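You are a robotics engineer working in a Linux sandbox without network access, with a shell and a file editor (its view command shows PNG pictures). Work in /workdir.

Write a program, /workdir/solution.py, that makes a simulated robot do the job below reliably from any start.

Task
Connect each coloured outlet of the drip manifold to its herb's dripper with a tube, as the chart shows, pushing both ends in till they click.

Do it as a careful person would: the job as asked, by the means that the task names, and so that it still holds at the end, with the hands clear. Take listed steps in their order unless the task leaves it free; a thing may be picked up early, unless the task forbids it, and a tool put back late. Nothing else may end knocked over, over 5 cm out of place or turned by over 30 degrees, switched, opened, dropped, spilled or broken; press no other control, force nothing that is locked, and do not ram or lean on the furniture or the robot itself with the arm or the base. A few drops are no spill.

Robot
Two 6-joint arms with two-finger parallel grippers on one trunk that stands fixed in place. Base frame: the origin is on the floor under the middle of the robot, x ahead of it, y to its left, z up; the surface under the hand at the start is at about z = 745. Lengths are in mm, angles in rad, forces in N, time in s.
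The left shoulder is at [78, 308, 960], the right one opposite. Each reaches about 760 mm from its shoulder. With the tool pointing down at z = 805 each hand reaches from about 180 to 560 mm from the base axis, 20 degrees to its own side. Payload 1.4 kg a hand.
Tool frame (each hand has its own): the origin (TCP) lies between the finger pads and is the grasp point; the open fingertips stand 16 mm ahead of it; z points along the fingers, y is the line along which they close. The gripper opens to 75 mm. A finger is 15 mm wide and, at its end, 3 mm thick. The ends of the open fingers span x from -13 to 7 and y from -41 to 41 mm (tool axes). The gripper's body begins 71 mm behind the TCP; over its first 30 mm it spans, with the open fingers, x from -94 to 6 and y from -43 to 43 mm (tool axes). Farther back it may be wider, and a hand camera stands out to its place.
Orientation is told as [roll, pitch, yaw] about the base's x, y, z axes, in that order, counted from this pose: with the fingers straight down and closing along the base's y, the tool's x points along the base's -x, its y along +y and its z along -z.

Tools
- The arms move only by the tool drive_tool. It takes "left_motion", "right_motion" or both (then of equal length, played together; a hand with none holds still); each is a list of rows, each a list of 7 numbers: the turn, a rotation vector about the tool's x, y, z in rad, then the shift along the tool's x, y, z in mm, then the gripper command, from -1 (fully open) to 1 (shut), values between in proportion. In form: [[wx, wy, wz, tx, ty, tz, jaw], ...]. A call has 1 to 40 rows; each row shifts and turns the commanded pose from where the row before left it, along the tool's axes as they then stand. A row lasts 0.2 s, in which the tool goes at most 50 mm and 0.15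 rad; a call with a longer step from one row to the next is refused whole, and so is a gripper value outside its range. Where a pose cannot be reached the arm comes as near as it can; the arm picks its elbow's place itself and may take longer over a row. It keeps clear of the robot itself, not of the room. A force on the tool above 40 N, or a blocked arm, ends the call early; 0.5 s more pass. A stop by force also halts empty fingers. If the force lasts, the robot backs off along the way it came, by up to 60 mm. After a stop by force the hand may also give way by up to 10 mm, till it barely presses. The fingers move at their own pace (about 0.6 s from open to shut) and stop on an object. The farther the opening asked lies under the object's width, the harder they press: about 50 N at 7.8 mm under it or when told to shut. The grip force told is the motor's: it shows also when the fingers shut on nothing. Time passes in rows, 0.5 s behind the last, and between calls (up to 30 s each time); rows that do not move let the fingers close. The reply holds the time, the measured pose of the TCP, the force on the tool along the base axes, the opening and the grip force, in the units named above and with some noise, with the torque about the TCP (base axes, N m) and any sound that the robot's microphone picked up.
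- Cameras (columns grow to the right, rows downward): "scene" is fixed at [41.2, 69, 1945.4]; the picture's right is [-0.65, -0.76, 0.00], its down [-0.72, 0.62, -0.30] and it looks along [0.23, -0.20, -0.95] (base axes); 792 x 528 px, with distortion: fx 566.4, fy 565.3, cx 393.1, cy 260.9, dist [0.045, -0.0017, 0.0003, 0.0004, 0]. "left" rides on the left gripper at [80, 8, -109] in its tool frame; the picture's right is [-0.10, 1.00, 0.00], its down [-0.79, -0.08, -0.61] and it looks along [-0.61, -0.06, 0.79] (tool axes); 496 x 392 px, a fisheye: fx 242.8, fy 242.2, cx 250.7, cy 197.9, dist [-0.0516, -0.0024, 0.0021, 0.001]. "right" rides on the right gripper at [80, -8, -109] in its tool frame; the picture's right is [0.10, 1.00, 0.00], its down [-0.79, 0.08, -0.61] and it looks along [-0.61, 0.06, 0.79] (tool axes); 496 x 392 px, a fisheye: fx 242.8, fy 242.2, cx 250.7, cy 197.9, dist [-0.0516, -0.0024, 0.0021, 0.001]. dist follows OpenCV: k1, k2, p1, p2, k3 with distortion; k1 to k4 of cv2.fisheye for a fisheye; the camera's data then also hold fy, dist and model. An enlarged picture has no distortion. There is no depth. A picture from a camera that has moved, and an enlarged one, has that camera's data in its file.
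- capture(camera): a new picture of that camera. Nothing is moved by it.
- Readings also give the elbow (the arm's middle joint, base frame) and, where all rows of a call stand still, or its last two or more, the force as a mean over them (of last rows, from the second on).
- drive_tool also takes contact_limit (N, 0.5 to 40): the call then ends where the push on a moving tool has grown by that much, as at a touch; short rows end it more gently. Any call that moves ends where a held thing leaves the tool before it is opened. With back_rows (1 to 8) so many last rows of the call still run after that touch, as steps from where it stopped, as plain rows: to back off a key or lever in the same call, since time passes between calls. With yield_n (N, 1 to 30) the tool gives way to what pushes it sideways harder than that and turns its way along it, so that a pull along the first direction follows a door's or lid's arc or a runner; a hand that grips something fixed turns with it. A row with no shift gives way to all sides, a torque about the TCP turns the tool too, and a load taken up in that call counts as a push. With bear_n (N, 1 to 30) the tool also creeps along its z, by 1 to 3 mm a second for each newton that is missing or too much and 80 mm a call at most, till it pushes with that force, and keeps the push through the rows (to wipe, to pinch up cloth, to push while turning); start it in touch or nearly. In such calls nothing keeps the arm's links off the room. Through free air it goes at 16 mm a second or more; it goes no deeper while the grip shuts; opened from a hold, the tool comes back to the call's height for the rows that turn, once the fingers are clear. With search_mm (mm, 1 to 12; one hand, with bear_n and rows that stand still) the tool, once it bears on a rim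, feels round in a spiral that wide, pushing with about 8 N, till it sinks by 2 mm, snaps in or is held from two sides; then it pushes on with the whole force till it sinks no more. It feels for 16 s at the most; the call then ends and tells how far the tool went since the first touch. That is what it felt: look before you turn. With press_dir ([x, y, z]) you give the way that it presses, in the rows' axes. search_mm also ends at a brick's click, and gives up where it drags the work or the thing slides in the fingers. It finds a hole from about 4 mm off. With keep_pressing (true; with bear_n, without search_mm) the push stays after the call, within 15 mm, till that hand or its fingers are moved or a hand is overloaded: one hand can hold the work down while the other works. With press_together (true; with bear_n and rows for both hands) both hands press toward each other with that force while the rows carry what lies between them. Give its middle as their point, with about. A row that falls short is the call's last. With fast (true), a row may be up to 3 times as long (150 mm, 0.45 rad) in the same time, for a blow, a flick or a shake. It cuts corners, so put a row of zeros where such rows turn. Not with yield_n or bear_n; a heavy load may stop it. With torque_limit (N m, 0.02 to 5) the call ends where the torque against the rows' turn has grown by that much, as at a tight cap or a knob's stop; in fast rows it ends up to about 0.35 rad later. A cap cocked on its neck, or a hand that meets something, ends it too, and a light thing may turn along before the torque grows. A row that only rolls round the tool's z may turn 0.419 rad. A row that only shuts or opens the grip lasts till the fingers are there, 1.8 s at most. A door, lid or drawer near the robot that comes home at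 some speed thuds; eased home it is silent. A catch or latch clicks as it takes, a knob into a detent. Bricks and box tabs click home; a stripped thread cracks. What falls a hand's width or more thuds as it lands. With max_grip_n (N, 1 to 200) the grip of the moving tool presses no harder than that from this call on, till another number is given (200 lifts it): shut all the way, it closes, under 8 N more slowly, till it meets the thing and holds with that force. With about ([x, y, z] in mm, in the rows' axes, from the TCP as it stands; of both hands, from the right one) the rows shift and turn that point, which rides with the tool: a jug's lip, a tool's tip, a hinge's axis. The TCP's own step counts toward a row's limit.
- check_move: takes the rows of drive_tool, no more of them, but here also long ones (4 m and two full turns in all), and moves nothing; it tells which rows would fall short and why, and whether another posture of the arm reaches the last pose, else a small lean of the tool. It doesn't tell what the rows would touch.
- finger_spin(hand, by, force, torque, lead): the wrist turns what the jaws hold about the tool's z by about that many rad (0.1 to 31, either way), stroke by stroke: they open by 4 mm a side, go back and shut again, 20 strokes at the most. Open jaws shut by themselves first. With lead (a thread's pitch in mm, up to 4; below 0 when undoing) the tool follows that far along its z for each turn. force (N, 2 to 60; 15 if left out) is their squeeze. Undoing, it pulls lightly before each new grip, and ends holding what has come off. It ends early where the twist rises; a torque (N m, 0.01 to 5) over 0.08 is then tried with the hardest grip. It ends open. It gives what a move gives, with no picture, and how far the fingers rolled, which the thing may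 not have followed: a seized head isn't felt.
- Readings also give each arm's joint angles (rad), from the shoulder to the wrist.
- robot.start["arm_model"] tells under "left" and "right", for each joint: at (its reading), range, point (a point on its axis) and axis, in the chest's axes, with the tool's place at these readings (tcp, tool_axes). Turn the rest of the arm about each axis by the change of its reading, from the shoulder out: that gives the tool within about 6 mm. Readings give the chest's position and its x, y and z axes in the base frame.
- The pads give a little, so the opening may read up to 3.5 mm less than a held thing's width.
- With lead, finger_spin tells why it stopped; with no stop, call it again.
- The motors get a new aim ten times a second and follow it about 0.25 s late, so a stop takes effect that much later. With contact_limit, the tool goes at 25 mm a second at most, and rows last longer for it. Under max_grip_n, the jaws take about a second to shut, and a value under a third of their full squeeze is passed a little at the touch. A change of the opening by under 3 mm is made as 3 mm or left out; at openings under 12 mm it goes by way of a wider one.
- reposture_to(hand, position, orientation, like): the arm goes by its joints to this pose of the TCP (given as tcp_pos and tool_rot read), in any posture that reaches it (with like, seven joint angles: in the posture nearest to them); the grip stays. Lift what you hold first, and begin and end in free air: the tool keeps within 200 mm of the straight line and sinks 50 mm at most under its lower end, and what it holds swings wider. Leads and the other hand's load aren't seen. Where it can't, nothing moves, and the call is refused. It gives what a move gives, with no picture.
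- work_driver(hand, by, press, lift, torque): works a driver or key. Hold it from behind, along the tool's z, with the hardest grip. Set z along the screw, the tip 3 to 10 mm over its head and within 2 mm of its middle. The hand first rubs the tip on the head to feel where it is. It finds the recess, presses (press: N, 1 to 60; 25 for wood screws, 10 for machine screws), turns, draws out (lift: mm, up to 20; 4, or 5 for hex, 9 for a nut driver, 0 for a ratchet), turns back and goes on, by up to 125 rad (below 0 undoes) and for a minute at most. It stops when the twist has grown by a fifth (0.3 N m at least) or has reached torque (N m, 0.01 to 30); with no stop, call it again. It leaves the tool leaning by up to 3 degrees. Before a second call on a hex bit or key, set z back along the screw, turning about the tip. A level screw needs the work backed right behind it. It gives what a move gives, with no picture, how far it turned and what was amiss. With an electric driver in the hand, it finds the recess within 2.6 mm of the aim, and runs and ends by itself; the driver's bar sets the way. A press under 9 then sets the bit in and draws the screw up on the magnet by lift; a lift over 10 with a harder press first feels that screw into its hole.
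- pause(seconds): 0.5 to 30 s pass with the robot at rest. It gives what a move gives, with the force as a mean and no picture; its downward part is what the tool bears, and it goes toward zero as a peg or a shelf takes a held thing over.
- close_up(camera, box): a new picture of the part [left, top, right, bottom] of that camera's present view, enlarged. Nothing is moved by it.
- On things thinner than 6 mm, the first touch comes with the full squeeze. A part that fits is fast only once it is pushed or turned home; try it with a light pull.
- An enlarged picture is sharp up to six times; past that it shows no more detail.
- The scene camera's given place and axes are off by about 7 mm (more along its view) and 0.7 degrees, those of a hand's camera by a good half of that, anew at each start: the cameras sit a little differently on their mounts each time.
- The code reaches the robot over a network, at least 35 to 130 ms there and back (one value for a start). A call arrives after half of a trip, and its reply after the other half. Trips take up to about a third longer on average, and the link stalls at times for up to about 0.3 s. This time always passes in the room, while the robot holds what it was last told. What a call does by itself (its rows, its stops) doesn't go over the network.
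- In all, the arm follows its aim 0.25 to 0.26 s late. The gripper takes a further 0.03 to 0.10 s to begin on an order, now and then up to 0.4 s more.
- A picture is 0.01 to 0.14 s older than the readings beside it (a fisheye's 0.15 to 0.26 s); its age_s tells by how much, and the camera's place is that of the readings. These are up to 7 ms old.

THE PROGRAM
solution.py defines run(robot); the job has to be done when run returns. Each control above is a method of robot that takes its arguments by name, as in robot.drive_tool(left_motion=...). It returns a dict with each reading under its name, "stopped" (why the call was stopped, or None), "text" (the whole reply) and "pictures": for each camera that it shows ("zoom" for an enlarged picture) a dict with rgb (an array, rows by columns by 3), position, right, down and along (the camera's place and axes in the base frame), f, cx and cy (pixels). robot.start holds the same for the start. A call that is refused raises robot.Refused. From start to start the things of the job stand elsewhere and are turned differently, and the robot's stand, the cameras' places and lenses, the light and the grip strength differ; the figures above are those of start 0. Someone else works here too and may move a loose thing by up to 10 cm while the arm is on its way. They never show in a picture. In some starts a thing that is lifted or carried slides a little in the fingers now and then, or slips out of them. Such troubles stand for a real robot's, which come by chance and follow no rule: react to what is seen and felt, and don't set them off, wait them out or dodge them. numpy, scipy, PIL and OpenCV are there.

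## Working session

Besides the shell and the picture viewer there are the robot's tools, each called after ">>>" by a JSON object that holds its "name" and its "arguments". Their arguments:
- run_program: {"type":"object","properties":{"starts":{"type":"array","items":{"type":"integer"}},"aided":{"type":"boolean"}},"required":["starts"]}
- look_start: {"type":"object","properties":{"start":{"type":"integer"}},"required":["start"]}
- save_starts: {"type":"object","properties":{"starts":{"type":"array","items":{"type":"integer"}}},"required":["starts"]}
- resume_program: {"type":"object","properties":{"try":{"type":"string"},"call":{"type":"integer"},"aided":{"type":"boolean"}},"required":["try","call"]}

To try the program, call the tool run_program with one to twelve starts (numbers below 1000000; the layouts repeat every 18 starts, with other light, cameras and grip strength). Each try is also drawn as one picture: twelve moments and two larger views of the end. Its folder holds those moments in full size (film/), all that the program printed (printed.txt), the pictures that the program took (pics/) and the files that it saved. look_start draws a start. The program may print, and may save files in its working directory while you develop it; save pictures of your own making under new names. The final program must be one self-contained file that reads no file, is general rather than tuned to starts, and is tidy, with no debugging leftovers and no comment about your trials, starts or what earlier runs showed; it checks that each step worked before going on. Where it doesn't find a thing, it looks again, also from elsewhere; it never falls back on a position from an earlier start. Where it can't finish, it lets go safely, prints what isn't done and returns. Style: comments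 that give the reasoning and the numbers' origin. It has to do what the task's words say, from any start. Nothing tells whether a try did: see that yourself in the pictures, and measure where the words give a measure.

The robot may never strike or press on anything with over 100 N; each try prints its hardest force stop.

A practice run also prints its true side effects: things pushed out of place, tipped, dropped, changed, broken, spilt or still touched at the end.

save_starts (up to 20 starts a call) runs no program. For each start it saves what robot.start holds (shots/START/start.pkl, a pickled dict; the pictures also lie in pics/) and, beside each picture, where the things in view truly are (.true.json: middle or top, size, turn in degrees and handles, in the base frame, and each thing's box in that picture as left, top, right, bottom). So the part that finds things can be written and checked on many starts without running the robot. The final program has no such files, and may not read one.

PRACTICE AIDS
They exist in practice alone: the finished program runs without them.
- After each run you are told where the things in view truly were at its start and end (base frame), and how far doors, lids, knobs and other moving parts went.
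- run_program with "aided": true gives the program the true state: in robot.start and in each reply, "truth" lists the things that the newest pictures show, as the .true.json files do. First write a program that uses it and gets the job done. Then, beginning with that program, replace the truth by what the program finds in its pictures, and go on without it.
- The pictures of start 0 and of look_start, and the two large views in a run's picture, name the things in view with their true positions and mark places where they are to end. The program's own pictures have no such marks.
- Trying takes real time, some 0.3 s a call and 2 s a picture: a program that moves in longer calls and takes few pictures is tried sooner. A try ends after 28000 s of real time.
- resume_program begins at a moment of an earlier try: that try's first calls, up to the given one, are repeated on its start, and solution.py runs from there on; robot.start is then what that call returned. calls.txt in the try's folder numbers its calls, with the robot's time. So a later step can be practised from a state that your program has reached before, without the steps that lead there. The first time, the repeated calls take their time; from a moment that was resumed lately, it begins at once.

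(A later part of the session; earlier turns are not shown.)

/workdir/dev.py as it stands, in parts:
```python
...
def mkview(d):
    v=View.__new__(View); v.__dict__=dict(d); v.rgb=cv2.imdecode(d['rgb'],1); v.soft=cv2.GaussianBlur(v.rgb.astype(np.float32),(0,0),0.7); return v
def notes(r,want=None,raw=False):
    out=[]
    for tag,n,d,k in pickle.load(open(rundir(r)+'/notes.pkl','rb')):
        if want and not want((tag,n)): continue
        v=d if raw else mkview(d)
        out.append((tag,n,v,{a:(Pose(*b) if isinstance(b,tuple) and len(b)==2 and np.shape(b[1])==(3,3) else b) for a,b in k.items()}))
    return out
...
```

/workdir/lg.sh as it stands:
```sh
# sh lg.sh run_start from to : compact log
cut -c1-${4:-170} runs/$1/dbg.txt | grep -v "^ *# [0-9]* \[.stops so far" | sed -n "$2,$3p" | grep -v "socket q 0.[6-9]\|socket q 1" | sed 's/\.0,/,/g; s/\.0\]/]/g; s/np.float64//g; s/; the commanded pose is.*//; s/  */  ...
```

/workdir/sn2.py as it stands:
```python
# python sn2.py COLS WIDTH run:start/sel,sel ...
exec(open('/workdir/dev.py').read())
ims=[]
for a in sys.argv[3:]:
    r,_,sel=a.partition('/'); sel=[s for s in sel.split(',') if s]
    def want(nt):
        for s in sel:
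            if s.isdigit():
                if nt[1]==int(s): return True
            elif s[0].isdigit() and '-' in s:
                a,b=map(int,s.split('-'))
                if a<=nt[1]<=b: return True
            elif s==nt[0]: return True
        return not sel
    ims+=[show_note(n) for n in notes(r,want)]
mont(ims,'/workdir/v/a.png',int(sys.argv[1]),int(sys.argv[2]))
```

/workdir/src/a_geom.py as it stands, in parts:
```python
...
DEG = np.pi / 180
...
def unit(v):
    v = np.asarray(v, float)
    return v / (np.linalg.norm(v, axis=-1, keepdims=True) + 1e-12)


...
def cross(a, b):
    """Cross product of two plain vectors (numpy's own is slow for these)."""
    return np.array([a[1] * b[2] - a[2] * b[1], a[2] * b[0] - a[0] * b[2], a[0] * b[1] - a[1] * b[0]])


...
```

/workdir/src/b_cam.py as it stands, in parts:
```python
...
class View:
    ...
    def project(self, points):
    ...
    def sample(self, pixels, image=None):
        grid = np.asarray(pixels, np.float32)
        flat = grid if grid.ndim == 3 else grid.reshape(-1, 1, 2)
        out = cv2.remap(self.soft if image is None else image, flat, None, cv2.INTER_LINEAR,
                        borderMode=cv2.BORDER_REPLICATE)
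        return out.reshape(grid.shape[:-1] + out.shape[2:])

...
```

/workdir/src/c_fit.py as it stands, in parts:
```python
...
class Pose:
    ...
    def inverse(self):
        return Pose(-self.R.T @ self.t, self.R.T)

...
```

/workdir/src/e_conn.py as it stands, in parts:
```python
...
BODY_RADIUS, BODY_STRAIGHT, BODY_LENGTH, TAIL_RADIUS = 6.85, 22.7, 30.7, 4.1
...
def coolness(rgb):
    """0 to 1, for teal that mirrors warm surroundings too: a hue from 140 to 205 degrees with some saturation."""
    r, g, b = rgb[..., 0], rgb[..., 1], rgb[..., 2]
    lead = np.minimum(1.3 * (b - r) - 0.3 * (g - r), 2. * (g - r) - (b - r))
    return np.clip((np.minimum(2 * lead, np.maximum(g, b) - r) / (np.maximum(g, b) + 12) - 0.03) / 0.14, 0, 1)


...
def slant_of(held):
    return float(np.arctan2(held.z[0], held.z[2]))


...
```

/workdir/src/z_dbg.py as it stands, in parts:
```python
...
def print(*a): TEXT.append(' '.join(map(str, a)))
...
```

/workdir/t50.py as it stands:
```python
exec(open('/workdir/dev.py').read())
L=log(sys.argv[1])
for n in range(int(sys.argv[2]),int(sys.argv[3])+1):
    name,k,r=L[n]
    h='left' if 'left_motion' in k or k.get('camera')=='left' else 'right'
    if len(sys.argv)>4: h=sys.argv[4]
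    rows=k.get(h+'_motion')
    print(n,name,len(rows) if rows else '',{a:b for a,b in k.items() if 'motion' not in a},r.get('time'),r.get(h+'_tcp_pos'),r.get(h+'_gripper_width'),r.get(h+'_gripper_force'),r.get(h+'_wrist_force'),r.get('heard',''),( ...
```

View /workdir/v/a.png

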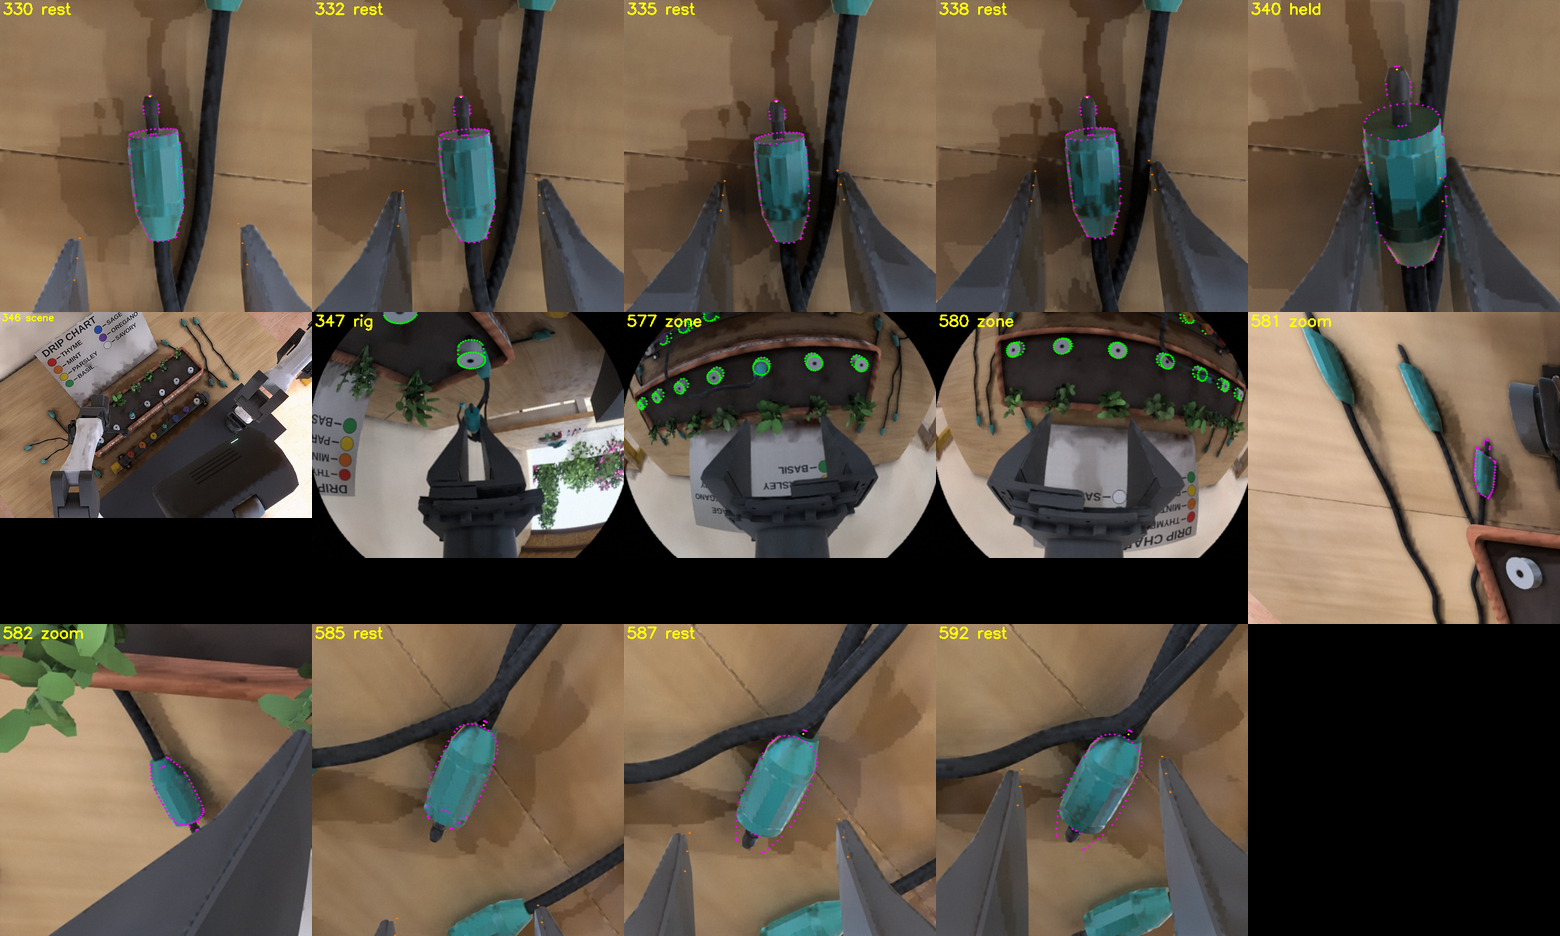

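```bash
cd /workdir; cat src/e_conn.py
```

```text
# ---------------------------------------------------------------- tube connectors

# A connector's own frame has its origin in the middle of the teal body's front face and z along the spigot.
BODY_RADIUS, BODY_STRAIGHT, BODY_LENGTH, TAIL_RADIUS = 6.85, 22.7, 30.7, 4.1
NECK_RADIUS, SPIGOT_RADIUS, SPIGOT_LENGTH, TIP_RADIUS, TUBE_RADIUS = 1.75, 2.15, 10., 1.3, 2.5
TIP, TAIL = np.array([[0, 0, SPIGOT_LENGTH], [0, 0, -BODY_LENGTH]])


def tealness(rgb):
    """0 to 1. Green and blue are about equal and red is well under them; leaves and the outlets fail one or both."""
    r, g, b = rgb[..., 0], rgb[..., 1], rgb[..., 2]
    return np.clip(((np.minimum(g, b) - r - 0.7 * np.abs(g - b)) / (np.maximum(g, b) + 12) - 0.06) / 0.22, 0, 1)


def coolness(rgb):
    """0 to 1, for teal that mirrors warm surroundings too: a hue from 140 to 205 degrees with some saturation."""
    r, g, b = rgb[..., 0], rgb[..., 1], rgb[..., 2]
    lead = np.minimum(1.3 * (b - r) - 0.3 * (g - r), 2. * (g - r) - (b - r))
    return np.clip((np.minimum(2 * lead, np.maximum(g, b) - r) / (np.maximum(g, b) + 12) - 0.03) / 0.14, 0, 1)


def teal_inside(inner, outer):
    """Gate for the body's edge. Its rim may be just greener than the table, and nearly black between the fingers."""
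    green = lambda rgb: (rgb[..., 1] - rgb[..., 0]) / (rgb.max(-1) + 12)
    greener = np.clip((green(inner) - green(outer) - 0.05) / 0.15, 0, 1) * (green(inner) > -0.02)
    shaded = dark_inside(inner, outer) * np.clip((70 - inner.max(-1)) / 25, 0, 1)
    return np.max([np.clip(coolness(inner) / 0.6, 0, 1), 0.8 * greener, 0.8 * shaded], 0) * (1 - 0.9 * tealness(outer))


def dark_inside(inner, outer):
    return np.clip((outer.max(-1) / (inner.max(-1) + 8) - 1.1) / 0.4, 0, 1)


def spigot_inside(inner, outer):
    """Gate for the spigot's edge. It is dark grey, but in full light still lighter than the soil."""
    grey = (np.ptp(inner, axis=-1) < 0.2 * inner.max(-1)) & (inner.max(-1) < 130)
    return np.maximum(dark_inside(inner, outer), 0.7 * grey * (outer.max(-1) < 130))


def rubber_outside(inner, outer):
    """Gate for where the tube or the spigot joins the body; both are darker than it and have no colour."""
    return np.maximum(np.clip((tealness(inner) - tealness(outer)) / 0.4, 0, 1), dark_inside(outer, inner) * (1 - tealness(outer)))


def is_faceted(back):
    """The body's middle is a prism, a little wider than its round ends and of varying width."""
    return (back > 3.2) & (back < 19.8)


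def silhouette(eye, face, axis):
    """Points on the outline of the teal body with their outward normals; face and axis may be stacks of guesses.

    Also gives how far behind the face each point lies.
    """
    face, axis = face[..., None, :], axis[..., None, :]
    ray = unit(face - 12 * axis - eye)
    side = unit(np.cross(ray, axis))
    ahead = np.cross(side, ray)
    slant = (ahead * axis).sum(-1, keepdims=True)
    taper = np.arctan2(BODY_RADIUS - TAIL_RADIUS, BODY_LENGTH - BODY_STRAIGHT)
    cone = np.arccos(np.clip(-np.sin(taper) / slant, -1, 1))
    squash = np.sqrt(np.maximum(1 - slant ** 2, 0.02))
    arc = lambda round_ring: np.arctan2(np.sin(round_ring) * squash, np.cos(round_ring))
    tail = np.arctan2(np.sin(cone), np.cos(cone) * squash)
    along = lambda values: np.reshape(values, (-1, 1)) + 0 * slant
    share = np.linspace(0.15, 0.85, 4)
    parts = [(arc(along(np.linspace(5, 80, 8) * DEG)), along(np.zeros(8))),
             (along(np.full(10, np.pi / 2)), along(np.linspace(1, BODY_STRAIGHT - 1, 10))),
             (cone + 0 * along(share), along(BODY_STRAIGHT + share * (BODY_LENGTH - BODY_STRAIGHT))),
             (arc(tail + (np.pi - tail) * along([0.1, 0.25])), along([BODY_LENGTH] * 2))]
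    angle, back = (np.concatenate(x + x, -2) for x in zip(*parts))
    angle = angle * np.repeat([1., -1.], angle.shape[-2] // 2)[:, None]
    normals = np.cos(angle) * ahead + np.sin(angle) * side
    radius = np.interp(back, [BODY_STRAIGHT, BODY_LENGTH], [BODY_RADIUS, TAIL_RADIUS]) + 0.35 * is_faceted(back)
    radial = unit(normals - (normals * axis).sum(-1, keepdims=True) * axis)
    return face - back * axis + radius * radial, normals, back[..., 0]


def connector_outline(hidden=None, with_tip=True):
    def outline(view, pose):
        points, normals, back = silhouette(view.position, pose.t, pose.z)
        ray = unit(pose.t - view.position)
        mirrors = (back == 0) & (-0.4 < ray @ pose.z < 0)      # at a grazing view the face has the surroundings' colour
        weights = np.where(is_faceted(back), 0.3, np.where(mirrors, 0.5, 1.))
        if hidden:
            weights = weights * ~hidden(view, points + normals)
        side = unit(cross(ray, pose.z))
        ahead = cross(side, ray)
        clear = BODY_RADIUS * max(0., ray @ pose.z) / (ahead @ pose.z) + 1      # the body hides the spigot's root
        along = np.r_[np.tile([5.5, 6.5, 7.5], 2), [SPIGOT_LENGTH] * 3]
        out = np.array([side] * 3 + [-side] * 3 + [ahead] * 3)
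        end = TIP_RADIUS * unit(ahead - (ahead @ pose.z) * pose.z) + np.outer([-0.4, 0, 0.4], side)
        spigot = pose.t + along[:, None] * pose.z + np.vstack([SPIGOT_RADIUS * out[:6], end])
        near = lambda angles: np.outer(np.sin(angles), side) + np.outer(np.cos(angles), unit((ray @ pose.z) * pose.z - ray))
        rim, joint = near(np.linspace(-55, 55, 8) * DEG), near(np.array([-22, 0, 22]) * DEG)
        faces_us, tail_shows = ray @ pose.z < 0, (pose(TAIL) - view.position) @ pose.z > 0
        joints = np.vstack([pose(TAIL) + (TUBE_RADIUS if tail_shows else TAIL_RADIUS) * joint, pose.t + NECK_RADIUS * joint])
        return [(points, np.cross(ray, normals), weights * ~mirrors, teal_inside),
                (points, np.cross(ray, normals), weights * mirrors, None),
                (spigot, np.cross(ray, out), 1. * (along > clear) * (with_tip | (along < SPIGOT_LENGTH)), spigot_inside),
                (pose.t + BODY_RADIUS * rim, np.cross(pose.z, rim), np.full(8, 0.6 * faces_us), None),
                (joints, np.cross(ray, np.repeat([-ahead, ahead], 3, 0)), 2 * np.repeat([1., faces_us], 3), rubber_outside)]
    return outline


def turned_rightly(view, connector):
    """From -1 to 1. Tipped toward the camera or away, the outline is the same; but only then does the dark spigot
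    cover a part of the teal."""
    toward = unit(view.position - connector.t) @ connector.z
    point = connector([0, 0, 0.5 * BODY_RADIUS * abs(toward) / np.sqrt(1.001 - toward ** 2)])
    return float(np.clip(toward / 0.3, -1, 1) * (1 - 2 * tealness(view.sample(view.project(point)))))


def tip_fits(view, connector):
    """From 0 to 1: the dark spigot ends where it should. Its length tells the tilt better than the body does."""
    ray = unit(connector.t - view.position)
    ahead = unit(connector.z - (connector.z @ ray) * ray)
    return float(dark_inside(*view.sample(view.project(connector(TIP) + np.outer([-1., 2.], ahead)))))


def teal_match(view, teal, face, axis, margin, hidden=None):
    """For stacks of guesses: how teal the picture is just inside the outline and not just outside (at best 1)."""
    points, normals, _ = silhouette(view.position, face, axis)
    step = view.sample(view.project(points - margin * normals), teal) - view.sample(view.project(points + margin * normals), teal)
    weight = ~hidden(view, points + normals) if hidden else np.ones(step.shape)
    return (step * weight).sum(-1) / np.maximum(weight.sum(-1), 20)


def placed(face, axis):
    return Pose(face, turn_onto(-UP, axis) @ np.diag([-1., 1., -1.]))


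def middle_of(connector):
    return connector([0, 0, -BODY_LENGTH / 2])


def tilt_of(connector):
    return angle_between(connector.z, -UP)


def resting_height(axis):
    """Height of the front face's middle over the table for a connector that leans on its spigot or lies flat."""
    down = np.clip(-axis[..., 2], 0, 1)
    level = np.sqrt(1 - down ** 2)
    return np.maximum(BODY_RADIUS * level, SPIGOT_LENGTH * down + TIP_RADIUS * level)


def tube_behind(view, face, axis):
    """How much darker the picture is where the tube should leave than beyond the spigot's tip (-1 to 1)."""
    side = unit(np.cross(face - view.position, axis))

    def darkest(distances):
        line = face[..., None, :] + distances[:, None] * axis[..., None, :]
        strip = [view.sample(view.project(line + k * side[..., None, :])).max(-1) for k in (-2, 0, 2)]
        return np.min(strip, 0).mean(-1)

    behind, beyond = darkest(np.linspace(-52, -38, 4)), darkest(np.linspace(15, 24, 4))
    return (beyond - behind) / (beyond + behind + 10)


def teal_spots(view):
    """Pixels in the middle of teal patches about as big as a connector near the table; larger patches are split."""
    count, labels, stats, _ = cv2.connectedComponentsWithStats((tealness(view.soft) > 0.3).astype(np.uint8))
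    spots = []
    for k in np.flatnonzero(stats[1:, cv2.CC_STAT_AREA] >= 6) + 1:
        pixels = np.argwhere(labels == k)[:, ::-1].astype(float)
        point = view.on_level(pixels.mean(0), TABLE + 10)[0]
        if not (0 < point[0] < 900 and abs(point[1]) < 900):
            continue
        size = len(pixels) / view.pixels_per_mm(point) ** 2 / (2 * BODY_RADIUS * BODY_LENGTH)
        if 0.15 < size < 6:
            spots.append(pixels.mean(0))
        if 1.4 < size < 6:
            for direction in np.linalg.svd(pixels - pixels.mean(0), full_matrices=False)[2]:
                half = (pixels - pixels.mean(0)) @ direction > 0
                spots += [pixels[half].mean(0), pixels[~half].mean(0)]
    return spots


def directions(tilts, step):
    return np.array([np.sin(t) * heading(a) - np.cos(t) * UP for t in tilts for a in np.arange(0, 360, step) * DEG])


def cover_of(view, faces, axes, hidden=None):
    """For stacks of guesses: how well each explains the teal and the dark tube behind it (at best about 1)."""
    scale = view.pixels_per_mm(faces[0])
    teal = cv2.GaussianBlur(np.maximum(tealness(view.soft), 0.7 * coolness(view.soft)), (0, 0), max(0.5, 0.8 * scale))
    return teal_match(view, teal, faces, axes, max(2., 1.3 / scale), hidden) + 0.3 * tube_behind(view, faces, axes)


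def best_cover(view, middles, axes):
    faces = middles + 0.47 * BODY_LENGTH * axes
    merit = cover_of(view, faces, axes)
    best = merit.argmax()
    return placed(faces[best], axes[best]), float(merit[best])


def overlap(view, a, b):
    """The share of the smaller of two connectors' outlines that lies within the other's."""
    hulls = [cv2.convexHull(view.project(silhouette(view.position, c.t, c.z)[0]).astype(np.float32)) for c in (a, b)]
    return cv2.intersectConvexConvex(*hulls)[0] / (min(map(cv2.contourArea, hulls)) + 1e-6)


def connector_on_table(view, spot, tilts=range(20, 91, 10)):
    """The connector at a teal patch, given that it lies on the table or leans on it with its spigot."""
    axes = directions(np.array(tilts) * DEG, 10)
    heights = TABLE + resting_height(axes) - 0.47 * BODY_LENGTH * axes[:, 2]
    return best_cover(view, view.on_level(np.tile(spot, (len(axes), 1)), heights[:, None]), axes)


def connectors_aloft(view, spot):
    """Guesses at several distances for a connector that rests on something else or hangs on its tube."""
    axes = directions(np.arange(0, 136, 15) * DEG, 15)
    lowest = view.on_level(spot, TABLE + 10)[0]
    guesses = [best_cover(view, np.tile(lowest + share * (view.position - lowest), (len(axes), 1)), axes)
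               for share in np.arange(0, 0.6, 0.1)]
    return [guess for guess, _ in sorted(guesses, key=lambda guess: -guess[1])[:3]]


def is_on_table(connector):
    return abs(connector.t[2] - TABLE - resting_height(connector.z)) < 6 and connector.z[2] < 0.2


def lowered(view, connector):
    """From afar, its size tells a connector's distance to some percent only; near the table, that tells it better."""
    excess, ray = connector.t[2] - TABLE - resting_height(connector.z), connector.t - view.position
    return Pose(connector.t - ray * excess / ray[2], connector.R) if excess < 12 else connector


def refine_resting(view, connector, hidden, aloft=False):
    """Edge fit of a connector outside the hand. A picture tells its distance poorly, so on the table the height of
    its resting point is kept near: the tip's if it leans on that, else the middle's."""
    leaning = connector.z[2] < -0.15
    pivot = connector(TIP) if leaning else middle_of(connector)
    level = unit(cross(UP, connector.z))
    firmness = spread([8, 8, 1.5], 20)
    firmness[3:, 3:] += np.outer(level, level) / ((15 if leaning else 4) * DEG) ** 2
    reaches = np.maximum(np.array([4., 3., 2., 1.2, 0.7, 0.5]) * view.pixels_per_mm(pivot), 1.5)
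    return fit_edges([view], connector_outline(hidden), connector, pivot, spread(20, 25) if aloft else firmness, reaches)[:2]


def fits_in(view, hidden, guesses=()):
    """Edge fits, each with its merit, of these guesses and of all teal patches in an enlarged picture."""
    def fit(guess, aloft):
        found, quality = refine_resting(view, guess, hidden, aloft)
        cover = cover_of(view, found.t[None], found.z[None], hidden)[0]
        likely = 0.05 * (tilt_of(found) > 80 * DEG) - 0.1 * aloft
        return found, (quality + cover) / 2 + likely + 0.1 * turned_rightly(view, found) + 0.15 * (tip_fits(view, found) - 1)

    fits = [fit(guess, not is_on_table(guess)) for guess in guesses]
    for spot in teal_spots(view):
        fits += [fit(connector_on_table(view, spot, tilts)[0], False) for tilts in ([90], [50, 60, 70], [20, 30, 40])]
        if max(merit for _, merit in fits[-3:]) < 0.6:
            fits += [fit(guess, True) for guess in connectors_aloft(view, spot)]
    return fits


def distinct(view, fits, known=()):
    """The best of these fits that cover neither one another nor the known connectors."""
    found = []
    for connector, _ in sorted(fits, key=lambda fit: -fit[1]):
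        if all(overlap(view, connector, other) < 0.4 for other in [*known, *found]):
            found.append(connector)
    return found


PINCH = np.array([-1., 0., 8.])      # middle of the pads' hold in tool axes: a lightly held connector turns about it
OVERHANG = 16.5                      # from there to the connector's face, so that the face clears the fingertips


def held_as(slant, overhang=OVERHANG):
    """A held connector in tool axes; slant is the angle from the tool's z to the spigot, toward the camera."""
    axis = np.array([np.sin(slant), 0, np.cos(slant)])
    return placed(PINCH + overhang * axis, axis)


def slant_of(held):
    return float(np.arctan2(held.z[0], held.z[2]))


def overhang_of(held):
    return float((held.t - PINCH) @ held.z)


def offset_of(held):
    """How far the connector's axis passes by the middle of the pads, on the side of the fingertips."""
    return float((held.t - PINCH) @ cross(held.z, EY))


def search_held(view, tool, hidden):
    """For each range of slants, the way of sitting between the pads in which the connector covers the teal best."""
    slant, overhang, aside = (x.ravel() for x in np.meshgrid(np.arange(0, 130, 6) * DEG, np.arange(6, 25, 2.), [-3, 0, 3]))
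    axes = np.c_[np.sin(slant), 0 * slant, np.cos(slant)]
    faces = PINCH + overhang[:, None] * axes + aside[:, None] * np.cross(EY, axes)
    teal = cv2.GaussianBlur(coolness(view.soft), (0, 0), 0.8 * view.pixels_per_mm(tool.t))
    merit = teal_match(view, teal, tool(faces), axes @ tool.R.T, 1.5, hidden)
    best = [(merit - (np.abs(slant / DEG - middle) > 10)).argmax() for middle in range(10, 120, 18)]
    return [placed(faces[i], axes[i]) for i in best]


def fit_held(view, tool, guesses, hidden, with_tip):
    """Edge fit of the connector between the pads, from several guesses. Returns it in tool axes, with its fit."""
    axes = np.kron(np.eye(2), tool.R)
    firmness = axes @ spread([2.5, 1., 2.5], [1.5, 12, 1.5]) @ axes.T      # the pads leave it free in their plane only
    outline, scale = connector_outline(hidden, with_tip), view.pixels_per_mm(tool.t)

    def fit(guess, *reaches):
        found, quality, _ = fit_edges([view], outline, tool @ guess, tool(PINCH), firmness,
                                      np.array([*reaches, 0.8, 0.5, 0.35]) * scale)
        merit = quality + 0.1 * turned_rightly(view, found) + 0.15 * with_tip * (tip_fits(view, found) - 1)
        surprise = min(angle_between(found.z, tool.R @ guess.z) for guess in guesses) / 4
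        return merit - surprise, quality, tool.inverse() @ found

    best_of = lambda *fits: max(fits, key=lambda fit: fit[0])
    best = best_of(*(fit(guess, 2.5, 1.5) for guess in guesses))
    if best[1] < 0.6:
        best = best_of(best, *(fit(guess, 2.5, 1.5) for guess in search_held(view, tool, hidden)))
    if best[0] < 0.8:      # the face's two rims lie close together, and the fit may have caught the wrong one
        best = best_of(best, *(fit(best[2].nudged(np.r_[shift * best[2].z, turn * DEG * EY], PINCH), 1.2)
                               for turn in (0, -9, 9) for shift in (0, -2, 2)))
    return best[2], best[1]
```

```bash
cd /workdir; sh lg.sh 041_start29 392 412 130;  sh lg.sh 041_start29 466 512 130; python t50.py 041:29 956 972 left | cut -c1-150; python sn2.py 5 312 041:29/746,750,752,909-917,956-961,985-988
```

```text
 E2 left 739 landed 264 err 24 tilt 76 askew 18 cost inf
RELAY left 11.646600896447378 739
 held slant 27.2 lat -0.3 face [ 3.8 -1.1 25.1] over 17.4 q 0.45 tilt 2.0 w 12.7 None
 # 748 ['heard=pop']
 held slant 28.9 lat -0.2 face [ 3.2 -1. 26.7] over 18.4 q 0.78 tilt 1.0 w 12.7 None
 carry 10 yaw -90 az -105 lean 29 n=750 
 lower out 220 height 446 far [ 95.4 -114. 235.1] launch 0.44 -118
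 # 751 ['stopped=stopped in row 10 (left hand): the force on the tool passed its limit at 46 N (the readings are from after th
 AGAIN stopped in row 10 (left hand): the force on the tool passed its limit at 46 N (the readings are from after the stop); the 
 held slant 36.5 lat -2.3 face [ 0.2 -1.3 34.7] over 22.2 q 0.45 tilt 22.0 w 12.7 None
TROUBLE the connector has slid in the fingers 755
 put down at [ 0. 320. 5.5] 20 758
 lower out 340 height 452 far [235.5 397.9 240.6] launch 0.72 26
 # 759 ['stopped=stopped in row 7 (left hand): the force on the tool passed its limit at 40 N (the readings are from after the
 recover: stopped in row 7 (left hand): the force on the tool passed its limit at 40 N (the readings are from after the stop); th
 put down at [ 50. 420. 5.5] 0 762
 lower out 340 height 452 far [297.7 423.4 240.6] launch 0.62 -1
 # 763 ['stopped=stopped in row 9 (left hand): the force on the tool passed its limit at 43 N (the readings are from after the
 recover: stopped in row 9 (left hand): the force on the tool passed its limit at 43 N (the readings are from after the stop); th
 put down at [-50. 420. 5.5] -20 766
 lower out 340 height 452 far [184.5 340. 240.6] launch 0.77 -22
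 plugged 9 n=897 t=1365.8
 candidates [(16.7, 36, 362, 5), (0.7, -3, 305, 5), (1.2, 169, 260, 69)]
 E2 left 910 landed 255 err 59 tilt 89 askew -2 cost 7.3
 grasp slant 74 twist -26 roll -6 lean -12 open 34 back 14
 rest q 1.04 tilt 92 az 111 [ 1.1 295.1 5. ] None
 grasp slant 74 twist -26 roll -8 lean -14 open 34 back 14
 rest q 1.04 tilt 92 az 111 [ 0.5 293.6 5.1] None
 rest q 0.98 tilt 92 az 111 [ 0.1 293.2 5. ] None
 miss -0.5 [-0.5 0.4 0.6] [0.1 0.7 5.3]
 REGRASP 31.7 918
 rest q 0.99 tilt 92 az 111 [ 0.7 293.5 5. ] None
 rest q 0.99 tilt 92 az 111 [ 0.3 293.3 5. ] None
 miss 0.8 [0.9 0.4 1. ] [ 0. -0.2 5.1]
 REGRASP 32.5 924
 rest q 1.01 tilt 92 az 111 [ 0.6 293.8 4.8] None
 rest q 0.99 tilt 92 az 111 [ 0.6 293.8 4.8] None
 miss 1.4 [ 1.1 -0.3 1.1] [-1.3 -0.1 4.6]
 REGRASP 32.7 931
 rest q 0.99 tilt 92 az 111 [ 1.1 294. 4.9] None
TROUBLE the fingers get no good hold 933
 # 936 ['stopped=stopped in row 5 (left hand): the force on the tool passed its limit at 47 N (the readings are from after the
 recover: stopped in row 5 (left hand): the force on the tool passed its limit at 47 N (the readings are from after the stop); th
 # 939 ['stopped=stopped in row 5 (left hand): the force on the tool passed its limit at 52 N (the readings are from after the
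 recover: stopped in row 5 (left hand): the force on the tool passed its limit at 52 N (the readings are from after the stop); th
 # 940 ['stopped=stopped in row 5 (left hand): the held thing left the tool
 recover: stopped in row 5 (left hand): the held thing left the tool
 candidates [(17, 36, 362, 5), (0.8, -2, 305, 5), (1.2, 162, 262, 82)]
 E2 left 949 landed 255 err 0 tilt 91 askew -4 cost inf
MOVE left 949
 grasp slant -91 twist 20 roll 14 lean -5 open 34 back 13
 rest q 1.03 tilt 91 az 111 [ 1.9 299. 3.2] None
 grasp slant -91 twist 20 roll 14 lean -5 open 34 back 13
 rest q 1.02 tilt 91 az 112 [ 1.3 299.3 3. ] None
 rest q 0.93 tilt 91 az 112 [ 2.2 299.7 2.6] None
 miss 0.1 [0.5 1.8 0.1] [0.3 0.9 3.2]
 put down at [ 46.6 294.4 6.4] -75 959
 # 960 ['stopped=stopped in row 28 (left hand): the force on the tool passed its limit at 68 N (the readings are from after th
TROUBLE stopped in row 28 (left hand): the force on the tool passed its limit at 68 N (the readings are from after the stop); the 
 put down at [ 46.6 294.4 6.4] -75 963
 # 964 ['stopped=stopped in row 24 (left hand): the force on the tool passed its limit at 47 N (the readings are from after th
 recover: stopped in row 24 (left hand): the force on the tool passed its limit at 47 N (the readings are from after the stop); t
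 put down at [ 46.6 294.4 6.4] -75 967
 # 968 ['stopped=stopped in row 24 (left hand): the force on the tool passed its limit at 47 N (the readings are from after th
 recover: stopped in row 24 (left hand): the force on the tool passed its limit at 47 N (the readings are from after the stop); t
 put down at [ 9.2 280.9 6.4] -65 971
 candidates [(16.9, 36, 362, 5), (1.3, 21, 317, 4), (1.3, 174, 260, 76)]
 candidates [(16.9, 36, 362, 5), (1.3, 21, 317, 4), (1.3, 174, 260, 76), (1.9, 129, 99, 72), (3.4, 185, 258, 77)]
956 drive_tool 4 {} 1436.3 [237.1, 197.9, 765.9] 33.6 0.1 [0.3, 0.9, 3.2]  
957 close_up  {'camera': 'left', 'box': [200, 115, 314, 229]} None None None None None  
958 drive_tool 1 {'max_grip_n': 200} 1437.5 [240.9, 199.2, 765.1] 12.7 53.9 [1.1, 0.7, 2.7]  
959 drive_tool 4 {} 1438.9 [242.5, 200.7, 800.3] 12.7 54.1 [0.5, -0.6, -1.3]  
960 drive_tool 29 {} 1445.6 [299.7, 183.7, 835.3] 12.7 53.8 [-0.6, 2.7, 2.9]  stopped in row 28 (left hand): the force on the tool passed 
961 close_up  {'camera': 'scene', 'box': [149, 52, 588, 492]} None None None None None  
962 drive_tool 1 {'max_grip_n': 200} 1446.6 [299.9, 183.7, 835.2] 12.7 54.4 [-2.4, 3.2, 4.1]  
963 drive_tool 4 {} 1448.0 [305.3, 185.5, 859.6] 12.7 53.6 [-0.1, 0.1, -0.5]  
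964 drive_tool 25 {} 1454.0 [301.6, 172.2, 842.4] 12.7 54.2 [0.5, 2.0, 0.8]  stopped in row 24 (left hand): the force on the tool passed 
965 drive_tool 3 {} 1455.3 [311.1, 198.9, 835.4] 12.7 53.6 [1.9, -0.8, 0.2]  
966 drive_tool 1 {'max_grip_n': 200} 1456.1 [311.0, 198.9, 835.4] 12.7 54.2 [1.4, -0.2, 1.0]  
967 drive_tool 3 {} 1457.3 [316.8, 200.5, 858.6] 12.7 53.9 [1.4, 0.7, -0.6]  
968 drive_tool 25 {} 1463.2 [303.0, 189.7, 819.3] 12.9 54.2 [-0.2, 1.0, 0.3]  stopped in row 24 (left hand): the force on the tool passed 
969 drive_tool 5 {} 1464.8 [297.9, 236.9, 821.6] 12.9 54.0 [0.0, -0.9, 1.7]  
970 drive_tool 1 {'max_grip_n': 200} 1465.6 [297.8, 236.9, 821.5] 12.9 54.2 [0.7, -0.8, -0.5]  
971 drive_tool 4 {} 1467.0 [305.5, 237.5, 852.6] 12.9 54.3 [-0.4, -0.2, -1.3]  
972 drive_tool 28 {} 1473.8 [251.9, 172.4, 768.6] 12.9 53.9 [1.0, 0.2, 1.2]  
```

View /workdir/v/a.png

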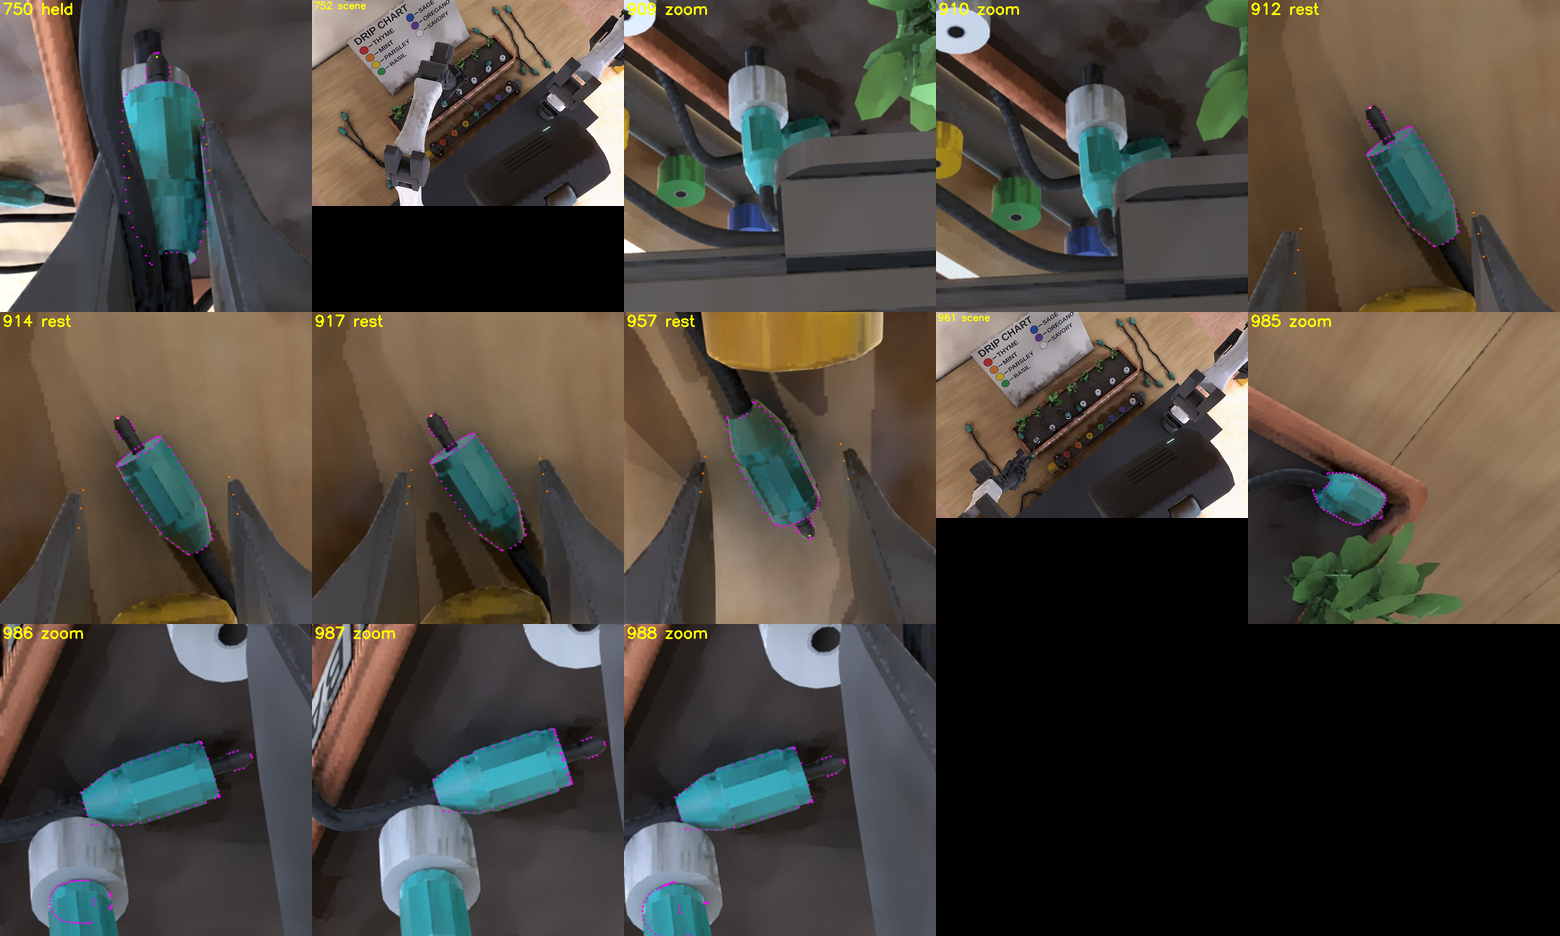

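```bash
cd /workdir; cat > t71.py <<'E'
exec(open('/workdir/dev.py').read())
def covered(view,c):
    ray=unit(c.t-view.position); side=unit(cross(ray,c.z)); near=unit((ray@c.z)*c.z-ray)
    A=np.linspace(-55,55,9)*DEG
    P=np.array([[c([0,0,-b])+BODY_RADIUS*(np.sin(a)*side+np.cos(a)*near) for a in A] for b in np.linspace(2,14,5)])
    t=coolness(view.sample(view.project(P)))
    return np.mean(t<0.25), np.mean((t<0.25).any(1))
out=[]
for r in sys.argv[1:]:
    for tag,n,d,k in notes(r,lambda x:x[0] in('held',),raw=True):
        v=mkview(d); s=covered(v,k['conn']); out.append((s[0],s[1],r,n,slant_of(k['tool'].inverse()@k['conn'])/DEG))
out.sort(reverse=True)
print(len(out)); 
for o in out[:32]: print('%.2f %.2f %s %d %.0f'%o)
E
python t71.py 040:0 040:7 041:29 041:32 041:24
python - <<'E'
import re,glob
import numpy as np
rows=[]
for f in sorted(glob.glob('/workdir/runs/04[01]_*/dbg.txt')):
    L=open(f).read().split('\n')
    for i,l in enumerate(L):
        if l.startswith('  held') and L[i-1].startswith('  miss'):
            t0=float(re.search(r'tilt (-?\d+)',L[i-2])[1]); m=re.search(r'slant (-?[\d.]+).*face \[ *(-?[\d.]+) +(-?[\d.]+) +(-?[\d.]+) *\] over ([\d.]+) q ([\d.]+) tilt ([\d.]+)',l)
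            s,x,y,z,ov,q,t=map(float,m.groups()); off=(x+1)*-np.cos(np.radians(s))+(z-8)*np.sin(np.radians(s))
            rows.append((f[14:25],i,t0,t-t0,s,ov,off,q,'REGRASP' in L[i+1]))
print(len(rows)); print(' '.join(f'{r[3]:.0f}' for r in sorted(rows,key=lambda r:r[3])))
for r in rows:
    if abs(r[3])>7 or r[8] or r[7]<0.6: print(r[0],r[1],'tilt %.0f d %.0f slant %.0f over %.1f off %.1f q %.2f'%r[2:8],r[8])
a=np.array([r[4:7] for r in rows if r[2]>80]); print('flat',a.mean(0),a.std(0)); a=np.array([r[4:7] for r in rows if r[2]<=80]); print('lean',a.mean(0),a.std(0))
E
```

```text
143
0.91 1.00 041:24 865 31
0.73 1.00 041:29 745 27
0.69 1.00 041:32 656 4
0.53 1.00 041:32 356 4
0.44 1.00 041:32 587 13
0.42 1.00 041:29 755 37
0.42 1.00 041:24 226 26
0.40 1.00 041:32 1006 -2
0.40 1.00 041:32 361 4
0.40 0.80 041:32 639 35
0.40 0.80 041:32 548 6
0.38 1.00 041:32 375 3
0.36 1.00 041:32 366 3
0.33 1.00 041:29 844 69
0.31 1.00 041:32 449 85
0.24 1.00 041:32 462 85
0.24 1.00 041:32 380 3
0.18 0.80 041:32 52 85
0.18 0.40 041:29 435 125
0.18 0.40 040:0 57 77
0.13 0.60 041:32 552 11
0.13 0.40 041:29 1687 77
0.11 0.20 041:32 991 26
0.09 0.80 041:29 68 85
0.09 0.40 041:29 1181 13
0.09 0.40 040:7 270 93
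0.07 0.60 041:29 659 86
0.07 0.60 041:29 649 85
0.07 0.60 041:29 637 85
0.04 0.40 041:32 798 5
0.04 0.40 041:32 704 5
0.04 0.40 041:32 234 99
74
-8 -6 -4 -3 -2 -1 -1 -1 -1 -0 -0 -0 -0 -0 -0 -0 -0 -0 -0 0 0 0 0 0 0 0 0 0 0 0 0 0 0 0 0 0 0 0 0 0 0 0 0 0 1 1 1 1 1 1 1 1 1 1 1 1 1 1 1 2 2 2 2 2 2 2 3 3 4 5 6 6 14 30
040_start0/ 630 tilt 92 d 6 slant 85 over 20.4 off 3.3 q 0.79 True
040_start0/ 635 tilt 91 d 3 slant 81 over 18.4 off 3.3 q 0.82 True
040_start7/ 159 tilt 91 d 1 slant 93 over 16.1 off 2.6 q 0.39 False
041_start24 12 tilt 91 d 0 slant 77 over 18.7 off 3.1 q 0.84 True
041_start24 229 tilt 34 d -8 slant 68 over 16.8 off -1.6 q 0.73 False
041_start29 11 tilt 92 d 0 slant 85 over 18.4 off 2.9 q 0.74 True
041_start29 16 tilt 92 d -1 slant 85 over 18.7 off 3.2 q 0.71 True
041_start29 21 tilt 92 d -0 slant 85 over 18.9 off 2.7 q 0.68 True
041_start29 185 tilt 90 d 14 slant 91 over 17.9 off 1.4 q 0.42 False
041_start29 318 tilt 27 d 30 slant 66 over 13.2 off 29.2 q 0.42 True
041_start29 330 tilt 91 d 1 slant 85 over 17.5 off 5.6 q 0.76 True
041_start29 337 tilt 91 d 0 slant 85 over 18.2 off 5.6 q 0.77 True
041_start29 344 tilt 91 d 1 slant 86 over 18.3 off 5.8 q 0.79 True
041_start29 430 tilt 75 d 0 slant 69 over 16.6 off 0.2 q 0.52 False
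041_start29 564 tilt 91 d 0 slant 77 over 18.9 off 2.2 q 0.78 True
041_start29 569 tilt 91 d 0 slant 77 over 18.8 off 2.4 q 0.77 True
041_start29 772 tilt 91 d 0 slant 85 over 18.0 off 3.4 q 0.79 True
041_start29 999 tilt 91 d 0 slant 76 over 19.1 off 1.9 q 0.77 True
041_start32 120 tilt 57 d -0 slant 99 over 17.3 off 1.0 q 0.56 False
041_start32 246 tilt 92 d 0 slant 85 over 18.3 off 2.8 q 0.71 True
flat [80.7255814  17.56976744  2.69442749] [6.12247453 1.30161525 1.27612074]
lean [71.63225806 16.58064516  0.94793063] [11.41898213  1.15797915  5.27127759]
```

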